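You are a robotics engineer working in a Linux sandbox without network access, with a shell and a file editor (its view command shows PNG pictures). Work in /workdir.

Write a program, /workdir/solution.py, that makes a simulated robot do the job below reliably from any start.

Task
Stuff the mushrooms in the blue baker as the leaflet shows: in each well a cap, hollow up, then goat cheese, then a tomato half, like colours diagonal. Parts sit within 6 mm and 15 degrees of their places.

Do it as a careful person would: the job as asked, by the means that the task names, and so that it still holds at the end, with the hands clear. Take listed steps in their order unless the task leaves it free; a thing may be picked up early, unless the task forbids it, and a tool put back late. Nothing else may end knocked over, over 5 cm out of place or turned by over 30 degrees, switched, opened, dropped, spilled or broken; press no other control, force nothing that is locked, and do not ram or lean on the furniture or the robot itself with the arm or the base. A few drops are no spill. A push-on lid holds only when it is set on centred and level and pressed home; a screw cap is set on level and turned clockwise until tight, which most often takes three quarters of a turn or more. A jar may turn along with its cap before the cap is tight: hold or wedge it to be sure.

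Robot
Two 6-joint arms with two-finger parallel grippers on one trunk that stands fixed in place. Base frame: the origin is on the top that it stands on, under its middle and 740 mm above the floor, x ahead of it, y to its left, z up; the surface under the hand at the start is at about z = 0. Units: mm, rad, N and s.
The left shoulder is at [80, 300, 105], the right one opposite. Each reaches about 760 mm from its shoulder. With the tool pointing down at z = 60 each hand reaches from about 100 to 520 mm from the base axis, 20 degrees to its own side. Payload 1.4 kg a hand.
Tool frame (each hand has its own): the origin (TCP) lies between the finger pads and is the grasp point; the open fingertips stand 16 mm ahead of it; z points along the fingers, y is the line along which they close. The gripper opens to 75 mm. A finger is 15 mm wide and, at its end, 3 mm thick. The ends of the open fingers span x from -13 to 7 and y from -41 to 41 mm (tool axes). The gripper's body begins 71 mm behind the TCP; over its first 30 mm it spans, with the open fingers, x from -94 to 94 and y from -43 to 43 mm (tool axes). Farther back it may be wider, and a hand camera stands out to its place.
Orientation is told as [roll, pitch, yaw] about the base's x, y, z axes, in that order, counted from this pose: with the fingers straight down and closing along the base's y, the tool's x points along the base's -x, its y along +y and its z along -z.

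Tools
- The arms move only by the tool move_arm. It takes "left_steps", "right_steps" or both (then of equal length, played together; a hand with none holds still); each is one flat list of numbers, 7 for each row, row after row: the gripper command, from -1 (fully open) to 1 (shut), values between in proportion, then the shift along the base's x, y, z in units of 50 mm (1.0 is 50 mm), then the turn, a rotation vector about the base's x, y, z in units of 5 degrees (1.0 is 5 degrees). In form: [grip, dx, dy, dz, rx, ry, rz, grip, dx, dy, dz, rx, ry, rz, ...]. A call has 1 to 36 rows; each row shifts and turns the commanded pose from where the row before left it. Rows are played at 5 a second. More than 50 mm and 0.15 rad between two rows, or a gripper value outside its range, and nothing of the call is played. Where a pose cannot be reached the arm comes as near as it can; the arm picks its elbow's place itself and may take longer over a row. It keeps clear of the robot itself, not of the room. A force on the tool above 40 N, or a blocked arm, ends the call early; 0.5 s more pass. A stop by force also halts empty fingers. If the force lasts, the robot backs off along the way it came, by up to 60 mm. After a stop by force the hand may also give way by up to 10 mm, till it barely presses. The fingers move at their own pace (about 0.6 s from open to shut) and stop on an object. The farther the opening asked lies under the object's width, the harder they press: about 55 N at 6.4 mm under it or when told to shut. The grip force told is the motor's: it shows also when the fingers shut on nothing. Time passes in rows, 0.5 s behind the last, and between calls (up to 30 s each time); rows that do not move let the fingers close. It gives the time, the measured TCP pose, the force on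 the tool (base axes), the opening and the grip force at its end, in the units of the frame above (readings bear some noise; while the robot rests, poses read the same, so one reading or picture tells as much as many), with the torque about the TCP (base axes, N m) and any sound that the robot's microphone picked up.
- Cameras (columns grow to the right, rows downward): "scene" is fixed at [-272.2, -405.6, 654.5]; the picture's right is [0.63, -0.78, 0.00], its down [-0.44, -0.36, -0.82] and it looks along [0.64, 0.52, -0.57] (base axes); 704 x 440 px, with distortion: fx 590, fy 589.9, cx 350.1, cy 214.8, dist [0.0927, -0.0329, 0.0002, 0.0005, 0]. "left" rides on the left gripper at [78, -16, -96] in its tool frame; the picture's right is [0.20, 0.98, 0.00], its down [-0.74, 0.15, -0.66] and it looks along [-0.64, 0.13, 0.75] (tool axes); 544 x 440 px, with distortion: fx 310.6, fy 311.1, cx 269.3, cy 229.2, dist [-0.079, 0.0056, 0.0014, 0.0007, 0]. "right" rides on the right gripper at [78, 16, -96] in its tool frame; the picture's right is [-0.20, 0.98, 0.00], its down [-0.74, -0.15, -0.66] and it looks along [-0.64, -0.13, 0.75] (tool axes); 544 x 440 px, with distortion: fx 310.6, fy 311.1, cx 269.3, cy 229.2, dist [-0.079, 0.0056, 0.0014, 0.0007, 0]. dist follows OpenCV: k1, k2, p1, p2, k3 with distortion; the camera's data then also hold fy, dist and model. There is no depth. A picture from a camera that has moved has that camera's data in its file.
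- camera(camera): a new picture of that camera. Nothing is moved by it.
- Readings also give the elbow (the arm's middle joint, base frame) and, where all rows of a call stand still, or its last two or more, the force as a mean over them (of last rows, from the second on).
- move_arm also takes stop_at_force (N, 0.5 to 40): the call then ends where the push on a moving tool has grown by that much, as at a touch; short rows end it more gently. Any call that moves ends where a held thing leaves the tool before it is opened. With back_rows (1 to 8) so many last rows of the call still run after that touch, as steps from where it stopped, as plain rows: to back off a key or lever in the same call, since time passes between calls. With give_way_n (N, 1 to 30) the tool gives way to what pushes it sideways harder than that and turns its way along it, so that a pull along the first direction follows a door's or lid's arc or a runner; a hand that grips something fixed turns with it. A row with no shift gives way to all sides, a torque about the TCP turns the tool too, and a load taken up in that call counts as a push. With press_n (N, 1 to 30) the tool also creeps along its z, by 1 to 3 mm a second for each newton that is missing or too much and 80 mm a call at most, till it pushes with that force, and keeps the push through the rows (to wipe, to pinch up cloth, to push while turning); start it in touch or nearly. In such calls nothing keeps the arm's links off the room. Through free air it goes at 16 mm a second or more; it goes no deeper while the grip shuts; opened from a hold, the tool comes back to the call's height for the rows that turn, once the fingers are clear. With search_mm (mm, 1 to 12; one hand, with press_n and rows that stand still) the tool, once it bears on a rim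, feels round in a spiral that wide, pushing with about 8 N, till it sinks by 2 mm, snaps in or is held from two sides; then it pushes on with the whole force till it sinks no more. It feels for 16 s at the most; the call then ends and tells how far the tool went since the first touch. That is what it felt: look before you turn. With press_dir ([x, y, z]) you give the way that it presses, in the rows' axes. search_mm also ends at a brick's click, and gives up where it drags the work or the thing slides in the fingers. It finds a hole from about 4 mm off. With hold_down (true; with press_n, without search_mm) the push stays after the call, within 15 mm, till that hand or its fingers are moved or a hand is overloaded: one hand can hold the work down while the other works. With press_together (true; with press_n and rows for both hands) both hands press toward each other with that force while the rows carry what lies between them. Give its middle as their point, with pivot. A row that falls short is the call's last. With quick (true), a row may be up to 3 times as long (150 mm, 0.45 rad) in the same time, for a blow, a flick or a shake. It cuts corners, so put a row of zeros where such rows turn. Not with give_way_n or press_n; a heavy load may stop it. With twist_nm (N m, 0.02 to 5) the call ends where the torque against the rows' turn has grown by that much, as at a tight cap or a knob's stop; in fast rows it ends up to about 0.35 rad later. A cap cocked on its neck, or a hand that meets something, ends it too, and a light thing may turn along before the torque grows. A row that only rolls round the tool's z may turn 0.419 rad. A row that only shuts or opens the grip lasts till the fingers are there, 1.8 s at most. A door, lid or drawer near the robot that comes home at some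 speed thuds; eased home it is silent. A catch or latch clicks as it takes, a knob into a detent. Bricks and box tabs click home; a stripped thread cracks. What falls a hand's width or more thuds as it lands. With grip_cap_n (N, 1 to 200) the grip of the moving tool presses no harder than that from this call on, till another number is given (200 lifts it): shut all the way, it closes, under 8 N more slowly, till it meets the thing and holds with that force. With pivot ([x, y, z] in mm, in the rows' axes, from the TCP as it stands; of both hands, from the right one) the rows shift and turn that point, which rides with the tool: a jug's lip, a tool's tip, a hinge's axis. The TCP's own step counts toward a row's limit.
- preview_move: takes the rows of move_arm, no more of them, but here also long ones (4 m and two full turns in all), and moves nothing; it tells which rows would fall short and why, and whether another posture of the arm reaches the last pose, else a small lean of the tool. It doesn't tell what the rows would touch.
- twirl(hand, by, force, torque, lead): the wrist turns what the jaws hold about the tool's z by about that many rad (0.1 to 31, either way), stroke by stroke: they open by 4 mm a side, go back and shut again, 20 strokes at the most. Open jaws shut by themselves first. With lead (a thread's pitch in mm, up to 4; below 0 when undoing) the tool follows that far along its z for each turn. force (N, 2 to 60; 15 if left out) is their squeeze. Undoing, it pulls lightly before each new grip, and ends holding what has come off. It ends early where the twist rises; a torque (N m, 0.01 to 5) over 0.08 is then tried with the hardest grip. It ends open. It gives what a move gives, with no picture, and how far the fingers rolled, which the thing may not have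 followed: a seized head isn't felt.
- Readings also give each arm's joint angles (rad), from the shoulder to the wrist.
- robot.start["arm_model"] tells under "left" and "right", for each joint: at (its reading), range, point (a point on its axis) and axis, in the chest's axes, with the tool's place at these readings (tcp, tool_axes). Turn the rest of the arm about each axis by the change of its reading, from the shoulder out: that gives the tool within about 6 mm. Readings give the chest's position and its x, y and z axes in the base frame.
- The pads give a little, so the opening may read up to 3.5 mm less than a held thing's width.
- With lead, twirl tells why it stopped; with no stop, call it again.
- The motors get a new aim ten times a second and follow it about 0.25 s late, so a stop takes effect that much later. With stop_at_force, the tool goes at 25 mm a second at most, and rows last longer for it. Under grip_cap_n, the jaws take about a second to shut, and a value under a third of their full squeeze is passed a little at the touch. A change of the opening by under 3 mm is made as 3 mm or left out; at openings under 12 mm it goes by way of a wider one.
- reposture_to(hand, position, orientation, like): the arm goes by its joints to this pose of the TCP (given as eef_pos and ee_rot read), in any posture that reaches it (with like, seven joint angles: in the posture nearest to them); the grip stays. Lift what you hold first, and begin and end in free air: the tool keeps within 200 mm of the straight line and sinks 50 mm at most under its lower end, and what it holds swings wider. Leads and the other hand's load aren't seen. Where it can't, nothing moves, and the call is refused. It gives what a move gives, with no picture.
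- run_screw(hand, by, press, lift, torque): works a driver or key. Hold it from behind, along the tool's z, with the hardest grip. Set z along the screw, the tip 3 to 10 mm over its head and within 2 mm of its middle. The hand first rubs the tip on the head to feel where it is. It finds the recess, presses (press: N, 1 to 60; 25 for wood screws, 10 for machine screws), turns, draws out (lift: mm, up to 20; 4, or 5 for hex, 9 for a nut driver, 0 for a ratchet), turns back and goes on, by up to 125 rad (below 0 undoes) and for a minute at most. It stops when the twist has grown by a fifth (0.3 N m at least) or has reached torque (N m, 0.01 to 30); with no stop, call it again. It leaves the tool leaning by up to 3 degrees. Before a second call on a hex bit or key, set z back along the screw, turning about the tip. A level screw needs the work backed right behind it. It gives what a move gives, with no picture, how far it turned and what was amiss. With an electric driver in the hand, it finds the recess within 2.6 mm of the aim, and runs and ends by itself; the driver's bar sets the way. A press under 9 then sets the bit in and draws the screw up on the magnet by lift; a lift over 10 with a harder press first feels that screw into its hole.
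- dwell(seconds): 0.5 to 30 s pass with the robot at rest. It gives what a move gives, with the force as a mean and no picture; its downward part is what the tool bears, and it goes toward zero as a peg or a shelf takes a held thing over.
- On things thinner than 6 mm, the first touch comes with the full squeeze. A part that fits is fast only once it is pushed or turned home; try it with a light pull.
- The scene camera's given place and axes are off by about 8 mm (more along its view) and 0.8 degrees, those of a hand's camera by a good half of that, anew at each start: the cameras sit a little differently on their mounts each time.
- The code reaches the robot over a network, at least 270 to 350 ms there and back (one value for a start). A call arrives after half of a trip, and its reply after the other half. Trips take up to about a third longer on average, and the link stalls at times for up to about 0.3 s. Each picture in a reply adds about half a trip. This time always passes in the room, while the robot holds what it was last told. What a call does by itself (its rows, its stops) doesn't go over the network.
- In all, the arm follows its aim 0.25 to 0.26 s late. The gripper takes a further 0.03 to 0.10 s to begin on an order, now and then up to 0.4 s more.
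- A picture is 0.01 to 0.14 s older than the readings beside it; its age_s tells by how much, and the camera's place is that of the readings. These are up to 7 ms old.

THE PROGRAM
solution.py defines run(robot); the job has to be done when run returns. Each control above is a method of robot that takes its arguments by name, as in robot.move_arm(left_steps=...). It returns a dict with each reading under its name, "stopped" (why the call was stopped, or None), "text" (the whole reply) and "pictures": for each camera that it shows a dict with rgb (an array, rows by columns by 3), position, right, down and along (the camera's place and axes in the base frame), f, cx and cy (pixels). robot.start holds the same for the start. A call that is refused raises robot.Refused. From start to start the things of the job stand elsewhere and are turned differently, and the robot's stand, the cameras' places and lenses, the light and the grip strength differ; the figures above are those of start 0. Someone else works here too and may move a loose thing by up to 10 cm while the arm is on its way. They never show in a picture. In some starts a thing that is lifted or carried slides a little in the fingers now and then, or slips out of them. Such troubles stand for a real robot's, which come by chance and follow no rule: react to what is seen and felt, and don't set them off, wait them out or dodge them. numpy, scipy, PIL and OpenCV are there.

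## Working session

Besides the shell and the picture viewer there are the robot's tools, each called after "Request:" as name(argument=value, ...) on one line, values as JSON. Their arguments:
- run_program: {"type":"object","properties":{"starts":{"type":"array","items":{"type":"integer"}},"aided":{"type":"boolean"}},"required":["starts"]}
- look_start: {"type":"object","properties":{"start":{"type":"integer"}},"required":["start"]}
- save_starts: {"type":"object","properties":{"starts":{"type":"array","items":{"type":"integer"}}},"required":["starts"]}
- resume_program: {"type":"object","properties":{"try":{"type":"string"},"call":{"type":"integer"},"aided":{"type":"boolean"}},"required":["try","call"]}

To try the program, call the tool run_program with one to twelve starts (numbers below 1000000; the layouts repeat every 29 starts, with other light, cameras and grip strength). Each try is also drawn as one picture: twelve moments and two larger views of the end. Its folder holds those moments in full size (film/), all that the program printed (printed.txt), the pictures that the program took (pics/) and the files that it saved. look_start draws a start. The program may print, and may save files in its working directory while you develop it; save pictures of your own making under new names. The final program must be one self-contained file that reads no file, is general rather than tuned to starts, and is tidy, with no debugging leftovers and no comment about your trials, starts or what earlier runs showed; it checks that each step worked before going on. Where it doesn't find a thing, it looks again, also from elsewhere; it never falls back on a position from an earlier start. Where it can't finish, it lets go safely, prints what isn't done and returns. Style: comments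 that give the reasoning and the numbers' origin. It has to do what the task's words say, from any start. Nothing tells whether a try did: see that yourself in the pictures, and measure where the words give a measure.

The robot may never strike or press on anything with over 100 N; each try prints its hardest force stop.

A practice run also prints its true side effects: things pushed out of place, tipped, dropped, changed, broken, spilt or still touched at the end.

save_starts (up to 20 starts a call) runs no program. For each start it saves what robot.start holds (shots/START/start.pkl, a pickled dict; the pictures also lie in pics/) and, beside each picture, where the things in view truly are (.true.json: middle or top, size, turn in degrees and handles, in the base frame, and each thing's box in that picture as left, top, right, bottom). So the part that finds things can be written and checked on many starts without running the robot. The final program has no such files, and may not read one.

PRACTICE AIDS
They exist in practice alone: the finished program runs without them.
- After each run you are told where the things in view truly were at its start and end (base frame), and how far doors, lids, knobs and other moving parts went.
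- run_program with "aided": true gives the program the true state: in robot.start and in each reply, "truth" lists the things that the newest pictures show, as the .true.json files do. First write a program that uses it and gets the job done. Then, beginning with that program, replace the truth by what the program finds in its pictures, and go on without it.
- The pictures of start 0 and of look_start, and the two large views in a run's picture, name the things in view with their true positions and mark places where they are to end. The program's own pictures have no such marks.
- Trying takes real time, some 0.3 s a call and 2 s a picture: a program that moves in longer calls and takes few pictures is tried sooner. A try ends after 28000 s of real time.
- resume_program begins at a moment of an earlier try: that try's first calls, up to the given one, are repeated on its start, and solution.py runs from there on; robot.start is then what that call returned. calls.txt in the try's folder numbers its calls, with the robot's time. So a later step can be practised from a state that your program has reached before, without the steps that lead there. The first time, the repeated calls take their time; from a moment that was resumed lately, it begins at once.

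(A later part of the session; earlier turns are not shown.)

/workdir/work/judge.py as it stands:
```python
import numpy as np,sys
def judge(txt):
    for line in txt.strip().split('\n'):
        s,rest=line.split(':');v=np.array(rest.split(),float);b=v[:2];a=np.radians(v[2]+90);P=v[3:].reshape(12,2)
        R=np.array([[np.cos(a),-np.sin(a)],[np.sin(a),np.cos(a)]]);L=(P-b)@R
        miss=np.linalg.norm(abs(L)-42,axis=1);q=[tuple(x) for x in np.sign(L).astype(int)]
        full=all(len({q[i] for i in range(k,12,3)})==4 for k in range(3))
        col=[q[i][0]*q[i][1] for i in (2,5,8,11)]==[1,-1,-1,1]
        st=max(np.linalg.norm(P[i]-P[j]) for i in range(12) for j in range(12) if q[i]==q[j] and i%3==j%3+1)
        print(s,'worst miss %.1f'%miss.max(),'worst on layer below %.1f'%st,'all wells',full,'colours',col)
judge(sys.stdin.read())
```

View /workdir/runs/034_start125/film.png

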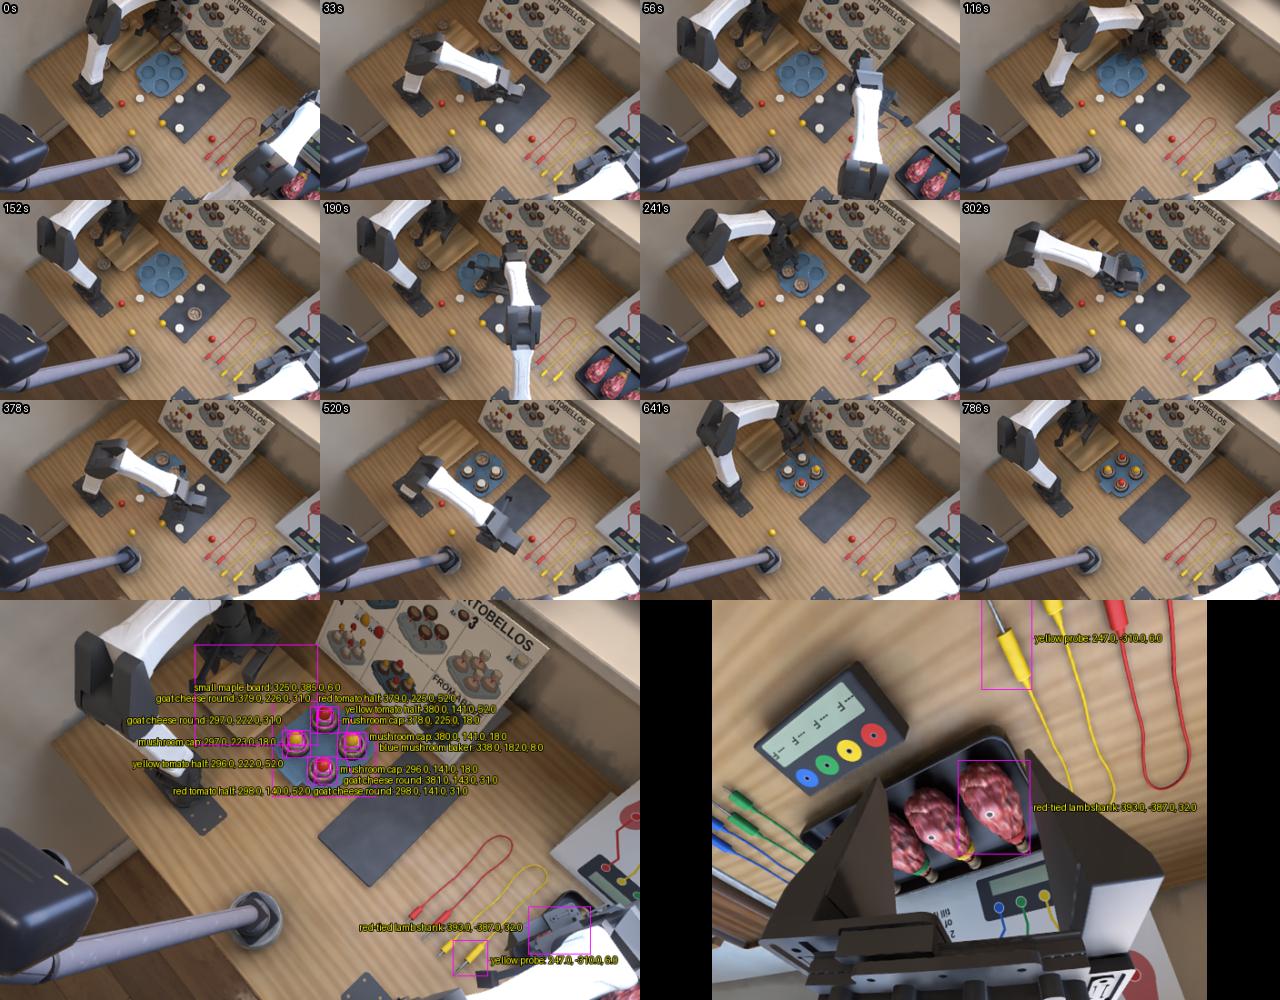

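Request:
run_program(starts=[130,131,132,133,134,135,136,195,138,139,140,141])

```text
start 130: the program ran to its end; ended at 822 s after 567 calls; force stops 0; side effects: none; picture: runs/035_start130/film.png
truly, at the start (base frame, mm): blue mushroom baker middle [278.0, 218.0, 8.0], turned -88.0 degrees; goat cheese round middle [468.0, 103.0, 17.0], turned -159.0 degrees; red tomato half middle [364.0, 60.0, 18.0], turned -144.0 degrees; mushroom cap middle [443.0, 578.0, 18.0], turned 9.0 degrees; goat cheese round middle [283.0, -34.0, 17.0], turned -166.0 degrees; yellow tomato half middle [298.0, 65.0, 18.0], turned -63.0 degrees; mushroom cap middle [208.0, 503.0, 19.0], turned 175.0 degrees; goat cheese round middle [430.0, 304.0, 10.0], turned -92.0 degrees; yellow tomato half middle [373.0, -96.0, 11.0], turned -22.0 degrees; mushroom cap middle [354.0, 386.0, 18.0], turned -14.0 degrees; goat cheese round middle [63.0, 156.0, 10.0], turned -138.0 degrees; red tomato half middle [112.0, -57.0, 11.0], turned 146.0 degrees; red-tied lamb shank middle [393.0, -337.0, 32.0], turned 0.0 degrees; yellow probe lead middle [377.0, -239.0, 2.0]; yellow-tied lamb shank middle [393.0, -405.0, 32.0], turned 0.0 degrees; red probe lead middle [377.0, -159.0, 2.0]
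truly, at the end (base frame, mm): blue mushroom baker middle [278.0, 218.0, 8.0], turned -88.0 degrees; mushroom cap middle [236.0, 174.0, 18.0], turned -137.0 degrees; goat cheese round middle [319.0, 262.0, 31.0], turned -127.0 degrees; red tomato half middle [318.0, 262.0, 52.0], turned -112.0 degrees; mushroom cap middle [321.0, 177.0, 18.0], turned -153.0 degrees; goat cheese round middle [236.0, 260.0, 31.0], turned -126.0 degrees; yellow tomato half middle [321.0, 177.0, 52.0], turned -52.0 degrees; mushroom cap middle [236.0, 260.0, 18.0], turned 37.0 degrees; goat cheese round middle [320.0, 178.0, 31.0], turned -120.0 degrees; yellow tomato half middle [235.0, 260.0, 52.0], turned 10.0 degrees; mushroom cap middle [319.0, 262.0, 18.0], turned -30.0 degrees; goat cheese round middle [238.0, 175.0, 31.0], turned -17.0 degrees; red tomato half middle [238.0, 175.0, 52.0], turned -159.0 degrees; oven thermometer middle [232.0, -440.0, 16.0], turned -90.0 degrees; red-tied lamb shank middle [393.0, -337.0, 32.0], turned 0.0 degrees; yellow-tied lamb shank middle [393.0, -405.0, 32.0], turned 0.0 degrees
All four mushrooms are stuffed.

start 131: the program ran to its end; ended at 879 s after 595 calls; force stops 0; side effects: none; picture: runs/035_start131/film.png
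truly, at the start (base frame, mm): blue mushroom baker middle [363.0, 84.0, 8.0], turned -92.0 degrees; mushroom cap middle [166.0, 225.0, 12.0], turned 117.0 degrees; goat cheese round middle [55.0, -111.0, 10.0], turned -99.0 degrees; red tomato half middle [305.0, -138.0, 18.0], turned -11.0 degrees; mushroom cap middle [362.0, 301.0, 24.0], turned 173.0 degrees; goat cheese round middle [190.0, -143.0, 15.0], turned 103.0 degrees; yellow tomato half middle [426.0, -138.0, 18.0], turned -153.0 degrees; mushroom cap middle [286.0, 405.0, 16.0], turned 38.0 degrees; goat cheese round middle [205.0, 28.0, 10.0], turned 160.0 degrees; yellow tomato half middle [394.0, -217.0, 11.0], turned 174.0 degrees; mushroom cap middle [495.0, 340.0, 15.0], turned -97.0 degrees; goat cheese round middle [526.0, -212.0, 10.0], turned 32.0 degrees; red tomato half middle [115.0, 17.0, 11.0], turned 80.0 degrees; small maple board middle [357.0, 291.0, 6.0], turned -93.0 degrees; red probe lead middle [377.0, -309.0, 2.0]; yellow probe lead middle [377.0, -389.0, 2.0]
truly, at the end (base frame, mm): blue mushroom baker middle [363.0, 84.0, 8.0], turned -92.0 degrees; mushroom cap middle [323.0, 126.0, 18.0], turned 77.0 degrees; goat cheese round middle [406.0, 124.0, 31.0], turned -34.0 degrees; red tomato half middle [321.0, 42.0, 52.0], turned -29.0 degrees; mushroom cap middle [406.0, 124.0, 18.0], turned 134.0 degrees; goat cheese round middle [322.0, 126.0, 31.0], turned 157.0 degrees; yellow tomato half middle [404.0, 43.0, 52.0], turned -147.0 degrees; mushroom cap middle [320.0, 42.0, 18.0], turned -68.0 degrees; goat cheese round middle [322.0, 44.0, 31.0], turned 135.0 degrees; yellow tomato half middle [322.0, 127.0, 52.0], turned -173.0 degrees; mushroom cap middle [403.0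, 42.0, 18.0], turned 88.0 degrees; goat cheese round middle [403.0, 42.0, 31.0], turned 83.0 degrees; red tomato half middle [406.0, 125.0, 52.0], turned 124.0 degrees; yellow plug middle [231.0, -370.0, 6.0], turned 90.0 degrees; red probe middle [247.0, -330.0, 6.0], turned 90.0 degrees; yellow probe middle [247.0, -410.0, 6.0], turned 90.0 degrees
Setback: the mushroom cap wasn't seen where it lay
Setback: the mushroom cap wasn't seen where it lay
Setback: stopped in row 3 (left hand): the held thing left the tool; the commanded pose is now the measured one
All four mushrooms are stuffed.

start 132: the program ran to its end; ended at 697 s after 486 calls; force stops 0; side effects: none; picture: runs/035_start132/film.png
truly, at the start (base frame, mm): blue mushroom baker middle [330.0, 80.0, 8.0], turned -90.0 degrees; mushroom cap middle [419.0, 393.0, 12.0], turned 132.0 degrees; goat cheese round middle [306.0, -141.0, 17.0], turned 38.0 degrees; red tomato half middle [181.0, -75.0, 14.0], turned -162.0 degrees; mushroom cap middle [289.0, 289.0, 24.0], turned 0.0 degrees; goat cheese round middle [335.0, -46.0, 17.0], turned -76.0 degrees; yellow tomato half middle [459.0, -46.0, 18.0], turned 106.0 degrees; mushroom cap middle [235.0, 382.0, 12.0], turned 18.0 degrees; goat cheese round middle [341.0, -251.0, 10.0], turned 97.0 degrees; yellow tomato half middle [186.0, -244.0, 11.0], turned -57.0 degrees; mushroom cap middle [160.0, 214.0, 12.0], turned 174.0 degrees; goat cheese round middle [179.0, 50.0, 10.0], turned 128.0 degrees; red tomato half middle [111.0, 89.0, 11.0], turned -10.0 degrees; small maple board middle [361.0, 282.0, 6.0], turned -96.0 degrees; red probe lead middle [377.0, -309.0, 2.0]; yellow probe lead middle [377.0, -389.0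, 2.0]
truly, at the end (base frame, mm): blue mushroom baker middle [330.0, 80.0, 8.0], turned -90.0 degrees; mushroom cap middle [288.0, 38.0, 18.0], turned 81.0 degrees; goat cheese round middle [372.0, 123.0, 31.0], turned 84.0 degrees; red tomato half middle [289.0, 38.0, 52.0], turned -151.0 degrees; mushroom cap middle [287.0, 121.0, 18.0], turned -7.0 degrees; goat cheese round middle [373.0, 38.0, 31.0], turned -69.0 degrees; yellow tomato half middle [373.0, 39.0, 52.0], turned 113.0 degrees; mushroom cap middle [373.0, 38.0, 18.0], turned -131.0 degrees; goat cheese round middle [287.0, 121.0, 31.0], turned 106.0 degrees; yellow tomato half middle [287.0, 122.0, 52.0], turned 154.0 degrees; mushroom cap middle [372.0, 121.0, 18.0], turned -148.0 degrees; goat cheese round middle [289.0, 37.0, 31.0], turned 144.0 degrees; red tomato half middle [374.0, 122.0, 52.0], turned 117.0 degrees; yellow plug middle [231.0, -370.0, 6.0], turned 90.0 degrees; red probe middle [247.0, -330.0, 6.0], turned 90.0 degrees; yellow probe middle [247.0, -410.0, 6.0], turned 90.0 degrees
All four mushrooms are stuffed.

start 133: the program ran to its end; ended at 725 s after 500 calls; force stops 0; side effects: none; picture: runs/035_start133/film.png
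truly, at the start (base frame, mm): blue mushroom baker middle [330.0, 280.0, 8.0], turned -90.0 degrees; mushroom cap middle [135.0, 415.0, 12.0], turned 45.0 degrees; goat cheese round middle [501.0, -29.0, 10.0], turned 85.0 degrees; red tomato half middle [442.0, 81.0, 18.0], turned -123.0 degrees; mushroom cap middle [435.0, 209.0, 16.0], turned -70.0 degrees; yellow tomato half middle [384.0, 105.0, 18.0], turned 122.0 degrees; mushroom cap middle [115.0, 497.0, 18.0], turned -68.0 degrees; goat cheese round middle [384.0, -40.0, 10.0], turned 60.0 degrees; yellow tomato half middle [280.0, 128.0, 18.0], turned -96.0 degrees; mushroom cap middle [331.0, 480.0, 24.0], turned 0.0 degrees; goat cheese round middle [170.0, 275.0, 10.0], turned -124.0 degrees; red tomato half middle [92.0, 21.0, 11.0], turned -125.0 degrees; red-tied lamb shank middle [393.0, -287.0, 32.0], turned 0.0 degrees; yellow-tied lamb shank middle [393.0, -355.0, 32.0], turned 0.0 degrees; roasting tin middle [390.0, -390.0, 14.0], turned -90.0 degrees; green-tied lamb shank middle [393.0, -423.0, 32.0], turned 0.0 degrees
truly, at the end (base frame, mm): blue mushroom baker middle [330.0, 280.0, 8.0], turned -90.0 degrees; mushroom cap middle [287.0, 321.0, 18.0], turned 58.0 degrees; goat cheese round middle [372.0, 323.0, 31.0], turned 139.0 degrees; red tomato half middle [371.0, 323.0, 52.0], turned -93.0 degrees; mushroom cap middle [373.0, 238.0, 18.0], turned -38.0 degrees; goat cheese round middle [288.0, 322.0, 31.0], turned 32.0 degrees; yellow tomato half middle [288.0, 323.0, 52.0], turned 152.0 degrees; mushroom cap middle [288.0, 238.0, 18.0], turned 114.0 degrees; goat cheese round middle [374.0, 237.0, 31.0], turned 89.0 degrees; yellow tomato half middle [373.0, 238.0, 52.0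], turned -81.0 degrees; mushroom cap middle [371.0, 323.0, 18.0], turned -22.0 degrees; goat cheese round middle [288.0, 239.0, 31.0], turned -147.0 degrees; red tomato half middle [288.0, 238.0, 52.0], turned -70.0 degrees; oven thermometer middle [232.0, -390.0, 16.0], turned -90.0 degrees; yellow-tied lamb shank middle [393.0, -355.0, 32.0], turned 0.0 degrees; green-tied lamb shank middle [393.0, -423.0, 32.0], turned 0.0 degrees
Setback: stopped in row 3 (left hand): the held thing left the tool; the commanded pose is now the measured one
All four mushrooms are stuffed.

start 134: the program ran to its end; ended at 667 s after 488 calls; force stops 0; side effects: none; picture: runs/035_start134/film.png
truly, at the start (base frame, mm): blue mushroom baker middle [317.0, 81.0, 8.0], turned -92.0 degrees; mushroom cap middle [447.0, 367.0, 24.0], turned 148.0 degrees; goat cheese round middle [450.0, -85.0, 17.0], turned -175.0 degrees; red tomato half middle [162.0, 132.0, 11.0], turned -9.0 degrees; mushroom cap middle [186.0, 7.0, 12.0], turned 168.0 degrees; goat cheese round middle [108.0, 66.0, 10.0], turned 4.0 degrees; yellow tomato half middle [311.0, -222.0, 15.0], turned 111.0 degrees; mushroom cap middle [313.0, 420.0, 24.0], turned 123.0 degrees; goat cheese round middle [460.0, -199.0, 17.0], turned -38.0 degrees; yellow tomato half middle [197.0, -141.0, 18.0], turned -55.0 degrees; mushroom cap middle [167.0, 227.0, 12.0], turned 95.0 degrees; goat cheese round middle [72.0, -124.0, 10.0], turned -72.0 degrees; red tomato half middle [328.0, -90.0, 18.0], turned -61.0 degrees; small maple board middle [345.0, 324.0, 6.0], turned -102.0 degrees; red probe lead middle [377.0, -309.0, 2.0]; yellow probe lead middle [377.0, -389.0, 2.0]
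truly, at the end (base frame, mm): blue mushroom baker middle [317.0, 81.0, 8.0], turned -92.0 degrees; mushroom cap middle [359.0, 120.0, 18.0], turned 101.0 degrees; goat cheese round middle [274.0, 41.0, 31.0], turned -146.0 degrees; red tomato half middle [273.0, 41.0, 52.0], turned 34.0 degrees; mushroom cap middle [273.0, 39.0, 18.0], turned -172.0 degrees; goat cheese round middle [276.0, 126.0, 31.0], turned 90.0 degrees; yellow tomato half middle [355.0, 37.0, 52.0], turned 130.0 degrees; mushroom cap middle [357.0, 38.0, 18.0], turned 19.0 degrees; goat cheese round middle [357.0, 36.0, 31.0], turned -10.0 degrees; yellow tomato half middle [276.0, 124.0, 52.0], turned -35.0 degrees; mushroom cap middle [276.0, 123.0, 18.0], turned 122.0 degrees; goat cheese round middle [360.0, 120.0, 31.0], turned -23.0 degrees; red tomato half middle [360.0, 120.0, 52.0], turned -41.0 degrees; red probe middle [247.0, -330.0, 6.0], turned 90.0 degrees; yellow plug middle [231.0, -370.0, 6.0], turned 90.0 degrees; yellow probe middle [247.0, -410.0, 6.0], turned 90.0 degrees
All four mushrooms are stuffed.

start 135: the program ran to its end; ended at 758 s after 526 calls; force stops 0; side effects: none; picture: runs/035_start135/film.png
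truly, at the start (base frame, mm): blue mushroom baker middle [309.0, 104.0, 8.0], turned -98.0 degrees; mushroom cap middle [425.0, 406.0, 16.0], turned 163.0 degrees; goat cheese round middle [296.0, -200.0, 14.0], turned 47.0 degrees; red tomato half middle [285.0, -58.0, 18.0], turned -84.0 degrees; mushroom cap middle [416.0, 188.0, 17.0], turned -131.0 degrees; goat cheese round middle [457.0, -98.0, 17.0], turned 152.0 degrees; yellow tomato half middle [135.0, 82.0, 11.0], turned -147.0 degrees; mushroom cap middle [306.0, 433.0, 12.0], turned 8.0 degrees; goat cheese round middle [454.0, -232.0, 10.0], turned 179.0 degrees; yellow tomato half middle [138.0, -55.0, 11.0], turned -121.0 degrees; mushroom cap middle [417.0, 309.0, 24.0], turned 140.0 degrees; goat cheese round middle [70.0, -102.0, 10.0], turned 167.0 degrees; red tomato half middle [143.0, -142.0, 11.0], turned 105.0 degrees; red probe lead middle [377.0, -309.0, 2.0]; small maple board middle [340.0, 310.0, 6.0], turned -98.0 degrees; yellow probe lead middle [377.0, -389.0, 2.0]
truly, at the end (base frame, mm): blue mushroom baker middle [309.0, 104.0, 8.0], turned -98.0 degrees; mushroom cap middle [356.0, 138.0, 18.0], turned 139.0 degrees; goat cheese round middle [346.0, 55.0, 31.0], turned -126.0 degrees; red tomato half middle [261.0, 69.0, 52.0], turned -77.0 degrees; mushroom cap middle [262.0, 70.0, 18.0], turned 118.0 degrees; goat cheese round middle [262.0, 69.0, 31.0], turned -164.0 degrees; yellow tomato half middle [274.0, 150.0, 52.0], turned -118.0 degrees; mushroom cap middle [344.0, 56.0, 18.0], turned 97.0 degrees; goat cheese round middle [274.0, 150.0, 31.0], turned -62.0 degrees; yellow tomato half middle [345.0, 55.0, 52.0], turned -78.0 degrees; mushroom cap middle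 [276.0, 151.0, 18.0], turned 101.0 degrees; goat cheese round middle [357.0, 139.0, 31.0], turned -127.0 degrees; red tomato half middle [356.0, 138.0, 52.0], turned 156.0 degrees; red probe middle [247.0, -330.0, 6.0], turned 90.0 degrees; yellow plug middle [231.0, -370.0, 6.0], turned 90.0 degrees; yellow probe middle [247.0, -410.0, 6.0], turned 90.0 degrees
Setback: the goat cheese wasn't seen where it lay
All four mushrooms are stuffed.

start 136: the program ran to its end; ended at 653 s after 451 calls; force stops 0; side effects: none; picture: runs/035_start136/film.png
truly, at the start (base frame, mm): blue mushroom baker middle [330.0, 180.0, 8.0], turned -90.0 degrees; mushroom cap middle [158.0, 407.0, 12.0], turned 55.0 degrees; goat cheese round middle [338.0, -163.0, 10.0], turned 169.0 degrees; red tomato half middle [305.0, -32.0, 18.0], turned -169.0 degrees; mushroom cap middle [372.0, 328.0, 24.0], turned 66.0 degrees; goat cheese round middle [386.0, 30.0, 17.0], turned 143.0 degrees; yellow tomato half middle [467.0, 68.0, 15.0], turned 105.0 degrees; mushroom cap middle [177.0, 161.0, 12.0], turned 17.0 degrees; goat cheese round middle [186.0, -135.0, 10.0], turned -2.0 degrees; yellow tomato half middle [149.0, 91.0, 11.0], turned 81.0 degrees; goat cheese round middle [301.0, 54.0, 17.0], turned 16.0 degrees; red tomato half middle [154.0, 237.0, 11.0], turned 74.0 degrees; yellow probe lead middle [377.0, -289.0, 2.0]; red-tied lamb shank middle [393.0, -387.0, 32.0], turned 0.0 degrees; red probe lead middle [377.0, -209.0, 2.0]; yellow probe middle [247.0, -310.0, 6.0], turned 90.0 degrees
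truly, at the end (base frame, mm): blue mushroom baker middle [330.0, 180.0, 8.0], turned -90.0 degrees; mushroom cap middle [372.0, 138.0, 18.0], turned 17.0 degrees; goat cheese round middle [373.0, 223.0, 31.0], turned -154.0 degrees; red tomato half middle [372.0, 222.0, 52.0], turned -132.0 degrees; mushroom cap middle [372.0, 221.0, 18.0], turned 55.0 degrees; goat cheese round middle [373.0, 137.0, 31.0], turned 156.0 degrees; yellow tomato half middle [372.0, 138.0, 52.0], turned 97.0 degrees; mushroom cap middle [290.0, 136.0, 18.0], turned 38.0 degrees; goat cheese round middle [288.0, 221.0, 31.0], turned 95.0 degrees; yellow tomato half middle [289.0, 221.0, 52.0], turned -174.0 degrees; mushroom cap middle [288.0, 221.0, 18.0], turned -66.0 degrees; goat cheese round middle [290.0, 136.0, 31.0], turned 23.0 degrees; red tomato half middle [289.0, 137.0, 52.0], turned 104.0 degrees; yellow probe middle [247.0, -310.0, 6.0], turned 90.0 degrees; small maple board middle [301.0, 413.0, 6.0], turned -99.0 degrees; red-tied lamb shank middle [393.0, -387.0, 32.0], turned 0.0 degrees
All four mushrooms are stuffed.

start 195: the program ran to its end; ended at 788 s after 537 calls; force stops 0; side effects: none; picture: runs/035_start195/film.png
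truly, at the start (base frame, mm): blue mushroom baker middle [325.0, 176.0, 8.0], turned -89.0 degrees; mushroom cap middle [220.0, 268.0, 15.0], turned 165.0 degrees; goat cheese round middle [112.0, -130.0, 10.0], turned 159.0 degrees; red tomato half middle [459.0, -40.0, 18.0], turned 161.0 degrees; mushroom cap middle [442.0, 357.0, 18.0], turned 23.0 degrees; goat cheese round middle [578.0, -42.0, 10.0], turned -48.0 degrees; yellow tomato half middle [109.0, -2.0, 11.0], turned -102.0 degrees; mushroom cap middle [181.0, 489.0, 12.0], turned -75.0 degrees; goat cheese round middle [327.0, -82.0, 17.0], turned 27.0 degrees; yellow tomato half middle [373.0, -154.0, 11.0], turned 74.0 degrees; mushroom cap middle [200.0, 70.0, 16.0], turned 117.0 degrees; goat cheese round middle [489.0, -154.0, 10.0], turned 43.0 degrees; red tomato half middle [406.0, -73.0, 18.0], turned -110.0 degrees; yellow probe lead middle [377.0, -289.0, 2.0]; red-tied lamb shank middle [393.0, -387.0, 32.0], turned 0.0 degrees; red probe lead middle [377.0, -209.0, 2.0]
truly, at the end (base frame, mm): blue mushroom baker middle [325.0, 176.0, 8.0], turned -89.0 degrees; mushroom cap middle [283.0, 217.0, 18.0], turned 173.0 degrees; goat cheese round middle [368.0, 218.0, 31.0], turned -133.0 degrees; red tomato half middle [284.0, 135.0, 52.0], turned -169.0 degrees; mushroom cap middle [284.0, 134.0, 18.0], turned -165.0 degrees; goat cheese round middle [284.0, 134.0, 31.0], turned -137.0 degrees; yellow tomato half middle [283.0, 218.0, 52.0], turned -41.0 degrees; mushroom cap middle [366.0, 220.0, 18.0], turned -6.0 degrees; goat cheese round middle [368.0, 133.0, 31.0], turned 51.0 degrees; yellow tomato half middle [367.0, 135.0, 52.0], turned -105.0 degrees; mushroom cap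 middle [367.0, 134.0, 18.0], turned 147.0 degrees; goat cheese round middle [282.0, 217.0, 31.0], turned 104.0 degrees; red tomato half middle [366.0, 218.0, 52.0], turned -81.0 degrees; small maple board middle [306.0, 394.0, 6.0], turned -78.0 degrees; yellow probe middle [247.0, -310.0, 6.0], turned 90.0 degrees; red-tied lamb shank middle [393.0, -387.0, 32.0], turned 0.0 degrees
All four mushrooms are stuffed.

start 138: the program ran to its end; ended at 789 s after 528 calls; force stops 0; side effects: none; picture: runs/035_start138/film.png
truly, at the start (base frame, mm): blue mushroom baker middle [330.0, 180.0, 8.0], turned -90.0 degrees; mushroom cap middle [453.0, 313.0, 18.0], turned -78.0 degrees; goat cheese round middle [293.0, 56.0, 17.0], turned -68.0 degrees; red tomato half middle [383.0, -55.0, 18.0], turned -11.0 degrees; mushroom cap middle [161.0, 199.0, 12.0], turned -34.0 degrees; goat cheese round middle [461.0, 24.0, 17.0], turned -149.0 degrees; yellow tomato half middle [332.0, -137.0, 11.0], turned 104.0 degrees; mushroom cap middle [174.0, 287.0, 12.0], turned 10.0 degrees; goat cheese round middle [271.0, -119.0, 10.0], turned 1.0 degrees; yellow tomato half middle [155.0, 124.0, 11.0], turned -73.0 degrees; mushroom cap middle [365.0, 528.0, 12.0], turned -26.0 degrees; goat cheese round middle [401.0, -161.0, 10.0], turned -67.0 degrees; red tomato half middle [72.0, 38.0, 11.0], turned -180.0 degrees; yellow probe lead middle [377.0, -289.0, 2.0]; red-tied lamb shank middle [393.0, -387.0, 32.0], turned 0.0 degrees; red probe lead middle [377.0, -209.0, 2.0]
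truly, at the end (base frame, mm): blue mushroom baker middle [330.0, 180.0, 8.0], turned -90.0 degrees; mushroom cap middle [373.0, 138.0, 18.0], turned -159.0 degrees; goat cheese round middle [288.0, 136.0, 31.0], turned -53.0 degrees; red tomato half middle [371.0, 223.0, 52.0], turned 19.0 degrees; mushroom cap middle [289.0, 136.0, 18.0], turned 176.0 degrees; goat cheese round middle [373.0, 141.0, 31.0], turned -128.0 degrees; yellow tomato half middle [288.0, 222.0, 52.0], turned 141.0 degrees; mushroom cap middle [287.0, 222.0, 18.0], turned -57.0 degrees; goat cheese round middle [371.0, 223.0, 31.0], turned 53.0 degrees; yellow tomato half middle [372.0, 139.0, 52.0], turned -43.0 degrees; mushroom cap middle [372.0, 223.0, 18.0], turned -78.0 degrees; goat cheese round middle [288.0, 222.0, 31.0], turned 14.0 degrees; red tomato half middle [288.0, 137.0, 52.0], turned -128.0 degrees; yellow probe middle [247.0, -310.0, 6.0], turned 90.0 degrees; small maple board middle [330.0, 388.0, 6.0], turned -90.0 degrees; red-tied lamb shank middle [393.0, -387.0, 32.0], turned 0.0 degrees
Setback: the mushroom cap wasn't seen where it lay
Setback: the mushroom cap wasn't seen where it lay
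All four mushrooms are stuffed.

start 139: the program ran to its end; ended at 888 s after 596 calls; force stops 0; side effects: none; picture: runs/035_start139/film.png
truly, at the start (base frame, mm): blue mushroom baker middle [330.0, 180.0, 8.0], turned -90.0 degrees; mushroom cap middle [438.0, 518.0, 12.0], turned 92.0 degrees; goat cheese round middle [369.0, 54.0, 17.0], turned -14.0 degrees; red tomato half middle [183.0, -25.0, 14.0], turned -143.0 degrees; mushroom cap middle [247.0, 361.0, 24.0], turned -154.0 degrees; goat cheese round middle [254.0, -142.0, 10.0], turned -38.0 degrees; yellow tomato half middle [531.0, -135.0, 11.0], turned 105.0 degrees; mushroom cap middle [343.0, 477.0, 24.0], turned -74.0 degrees; goat cheese round middle [423.0, -80.0, 17.0], turned 138.0 degrees; yellow tomato half middle [343.0, -157.0, 11.0], turned 150.0 degrees; mushroom cap middle [200.0, 244.0, 12.0], turned -3.0 degrees; goat cheese round middle [305.0, 28.0, 17.0], turned 6.0 degrees; red tomato half middle [164.0, 167.0, 11.0], turned 98.0 degrees; yellow probe lead middle [377.0, -289.0, 2.0]; red-tied lamb shank middle [393.0, -387.0, 32.0], turned 0.0 degrees; red probe lead middle [377.0, -209.0, 2.0]
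truly, at the end (base frame, mm): blue mushroom baker middle [330.0, 180.0, 8.0], turned -90.0 degrees; mushroom cap middle [288.0, 139.0, 18.0], turned -45.0 degrees; goat cheese round middle [373.0, 137.0, 31.0], turned 46.0 degrees; red tomato half middle [372.0, 221.0, 52.0], turned -130.0 degrees; mushroom cap middle [373.0, 220.0, 18.0], turned -170.0 degrees; goat cheese round middle [288.0, 221.0, 31.0], turned -39.0 degrees; yellow tomato half middle [373.0, 137.0, 52.0], turned -173.0 degrees; mushroom cap middle [373.0, 137.0, 18.0], turned -157.0 degrees; goat cheese round middle [372.0, 222.0, 31.0], turned 159.0 degrees; yellow tomato half middle [287.0, 222.0, 52.0], turned -173.0 degrees; mushroom cap middle [287.0, 222.0, 18.0], turned 49.0 degrees; goat cheese round middle [287.0, 138.0, 31.0], turned -9.0 degrees; red tomato half middle [287.0, 138.0, 52.0], turned 97.0 degrees; yellow probe middle [247.0, -310.0, 6.0], turned 90.0 degrees; small maple board middle [298.0, 434.0, 6.0], turned -98.0 degrees; red-tied lamb shank middle [393.0, -387.0, 32.0], turned 0.0 degrees
Setback: the mushroom cap wasn't seen where it lay
Setback: the mushroom cap wasn't seen where it lay
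Setback: stopped in row 3 (left hand): the held thing left the tool; the commanded pose is now the measured one
Setback: the goat cheese wasn't seen where it lay
Setback: the goat cheese wasn't seen where it lay
All four mushrooms are stuffed.

start 140: the program ran to its end; ended at 755 s after 522 calls; force stops 0; side effects: none; picture: runs/035_start140/film.png
truly, at the start (base frame, mm): blue mushroom baker middle [330.0, 180.0, 8.0], turned -90.0 degrees; mushroom cap middle [361.0, 477.0, 24.0], turned -169.0 degrees; goat cheese round middle [516.0, -112.0, 10.0], turned -33.0 degrees; red tomato half middle [183.0, -55.0, 14.0], turned -169.0 degrees; mushroom cap middle [326.0, 297.0, 19.0], turned -23.0 degrees; goat cheese round middle [285.0, -5.0, 17.0], turned -62.0 degrees; yellow tomato half middle [115.0, 176.0, 11.0], turned 158.0 degrees; mushroom cap middle [225.0, 247.0, 17.0], turned -140.0 degrees; goat cheese round middle [460.0, 33.0, 17.0], turned -42.0 degrees; yellow tomato half middle [256.0, -92.0, 15.0], turned -126.0 degrees; mushroom cap middle [483.0, 440.0, 12.0], turned -92.0 degrees; goat cheese round middle [334.0, -96.0, 14.0], turned -171.0 degrees; red tomato half middle [146.0, 83.0, 11.0], turned 54.0 degrees; yellow probe lead middle [377.0, -289.0, 2.0]; red-tied lamb shank middle [393.0, -387.0, 32.0], turned 0.0 degrees; red probe lead middle [377.0, -209.0, 2.0]
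truly, at the end (base frame, mm): blue mushroom baker middle [330.0, 180.0, 8.0], turned -90.0 degrees; mushroom cap middle [373.0, 222.0, 18.0], turned -162.0 degrees; goat cheese round middle [287.0, 223.0, 31.0], turned 34.0 degrees; red tomato half middle [373.0, 221.0, 52.0], turned -175.0 degrees; mushroom cap middle [287.0, 224.0, 18.0], turned 5.0 degrees; goat cheese round middle [287.0, 139.0, 31.0], turned -54.0 degrees; yellow tomato half middle [288.0, 223.0, 52.0], turned -105.0 degrees; mushroom cap middle [290.0, 138.0, 18.0], turned -135.0 degrees; goat cheese round middle [373.0, 222.0, 31.0], turned -8.0 degrees; yellow tomato half middle [373.0, 140.0, 52.0], turned -86.0 degrees; mushroom cap middle [372.0, 137.0, 18.0], turned -159.0 degrees; goat cheese round middle [375.0, 138.0, 31.0], turned 31.0 degrees; red tomato half middle [288.0, 138.0, 52.0], turned 91.0 degrees; yellow probe middle [247.0, -310.0, 6.0], turned 90.0 degrees; small maple board middle [341.0, 396.0, 6.0], turned -94.0 degrees; red-tied lamb shank middle [393.0, -387.0, 32.0], turned 0.0 degrees
Setback: the goat cheese wasn't seen where it lay
All four mushrooms are stuffed.

start 141: the program ran to its end; ended at 702 s after 509 calls; force stops 0; side effects: none; picture: runs/035_start141/film.png
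truly, at the start (base frame, mm): blue mushroom baker middle [330.0, 180.0, 8.0], turned -90.0 degrees; mushroom cap middle [309.0, 530.0, 12.0], turned 69.0 degrees; goat cheese round middle [282.0, -103.0, 10.0], turned -140.0 degrees; red tomato half middle [457.0, 35.0, 18.0], turned 8.0 degrees; mushroom cap middle [410.0, 284.0, 22.0], turned 135.0 degrees; goat cheese round middle [80.0, 47.0, 10.0], turned -90.0 degrees; yellow tomato half middle [350.0, -113.0, 11.0], turned -103.0 degrees; mushroom cap middle [299.0, 303.0, 24.0], turned 6.0 degrees; goat cheese round middle [372.0, 13.0, 17.0], turned 48.0 degrees; yellow tomato half middle [457.0, -148.0, 11.0], turned 70.0 degrees; mushroom cap middle [165.0, 167.0, 12.0], turned -156.0 degrees; goat cheese round middle [161.0, 306.0, 10.0], turned -124.0 degrees; yellow probe lead middle [377.0, -289.0, 2.0]; red-tied lamb shank middle [393.0, -387.0, 32.0], turned 0.0 degrees; red probe lead middle [377.0, -209.0, 2.0]; small maple board middle [344.0, 386.0, 6.0], turned -90.0 degrees
truly, at the end (base frame, mm): blue mushroom baker middle [330.0, 180.0, 8.0], turned -90.0 degrees; mushroom cap middle [289.0, 139.0, 18.0], turned -30.0 degrees; goat cheese round middle [372.0, 222.0, 31.0], turned -97.0 degrees; red tomato half middle [372.0, 223.0, 52.0], turned 32.0 degrees; mushroom cap middle [372.0, 137.0, 18.0], turned 110.0 degrees; goat cheese round middle [288.0, 138.0, 31.0], turned -39.0 degrees; yellow tomato half middle [373.0, 138.0, 52.0], turned -80.0 degrees; mushroom cap middle [289.0, 222.0, 18.0], turned 5.0 degrees; goat cheese round middle [372.0, 138.0, 31.0], turned 63.0 degrees; yellow tomato half middle [289.0, 222.0, 52.0], turned 174.0 degrees; mushroom cap middle [372.0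, 223.0, 18.0], turned -119.0 degrees; goat cheese round middle [288.0, 222.0, 31.0], turned -118.0 degrees; red tomato half middle [289.0, 138.0, 52.0], turned -94.0 degrees; yellow probe middle [247.0, -310.0, 6.0], turned 90.0 degrees; small maple board middle [344.0, 386.0, 6.0], turned -90.0 degrees; red-tied lamb shank middle [393.0, -387.0, 32.0], turned 0.0 degrees
All four mushrooms are stuffed.
```

```bash
cd /workdir/work; python3 judge.py <<'E'
130: 278 218 -88 236 174 319 262 318 262 321 177 236 260 321 177 236 260 320 178 235 260 319 262 238 175 238 175
131: 363 84 -92 323 126 406 124 321 42 406 124 322 126 404 43 320 42 322 44 322 127 403 42 403 42 406 125
132: 330 80 -90 288 38 372 123 289 38 287 121 373 38 373 39 373 38 287 121 287 122 372 121 289 37 374 122
133: 330 280 -90 287 321 372 323 371 323 373 238 288 322 288 323 288 238 374 237 373 238 371 323 288 239 288 238
134: 317 81 -92 359 120 274 41 273 41 273 39 276 126 355 37 357 38 357 36 276 124 276 123 360 120 360 120
135: 309 104 -98 356 138 346 55 261 69 262 70 262 69 274 150 344 56 274 150 345 55 276 151 357 139 356 138
136: 330 180 -90 372 138 373 223 372 222 372 221 373 137 372 138 290 136 288 221 289 221 288 221 290 136 289 137
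195: 325 176 -89 283 217 368 218 284 135 284 134 284 134 283 218 366 220 368 133 367 135 367 134 282 217 366 218
138: 330 180 -90 373 138 288 136 371 223 289 136 373 141 288 222 287 222 371 223 372 139 372 223 288 222 288 137
139: 330 180 -90 288 139 373 137 372 221 373 220 288 221 373 137 373 137 372 222 287 222 287 222 287 138 287 138
140: 330 180 -90 373 222 287 223 373 221 287 224 287 139 288 223 290 138 373 222 373 140 372 137 375 138 288 138
141: 330 180 -90 289 139 372 222 372 223 372 137 288 138 373 138 289 222 372 138 289 222 372 223 288 222 289 138
E
grep -n -i -B1 "left the tool" ../runs/035_start131/calls.txt | cut -c1-200 | head; ls ../runs/035_start131/pics | wc -l
```

```text
130 worst miss 2.1 worst on layer below 2.2 all wells True colours True
131 worst miss 2.5 worst on layer below 2.8 all wells True colours True
132 worst miss 2.0 worst on layer below 2.2 all wells True colours True
133 worst miss 2.2 worst on layer below 1.4 all wells True colours True
134 worst miss 2.6 worst on layer below 3.0 all wells True colours True
135 worst miss 2.8 worst on layer below 2.2 all wells True colours True
136 worst miss 2.8 worst on layer below 2.2 all wells True colours True
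195 worst miss 1.9 worst on layer below 2.8 all wells True colours True
138 worst miss 3.2 worst on layer below 3.0 all wells True colours True
139 worst miss 2.2 worst on layer below 2.2 all wells True colours True
140 worst miss 3.0 worst on layer below 3.2 all wells True colours True
141 worst miss 1.4 worst on layer below 1.4 all wells True colours True
284
```

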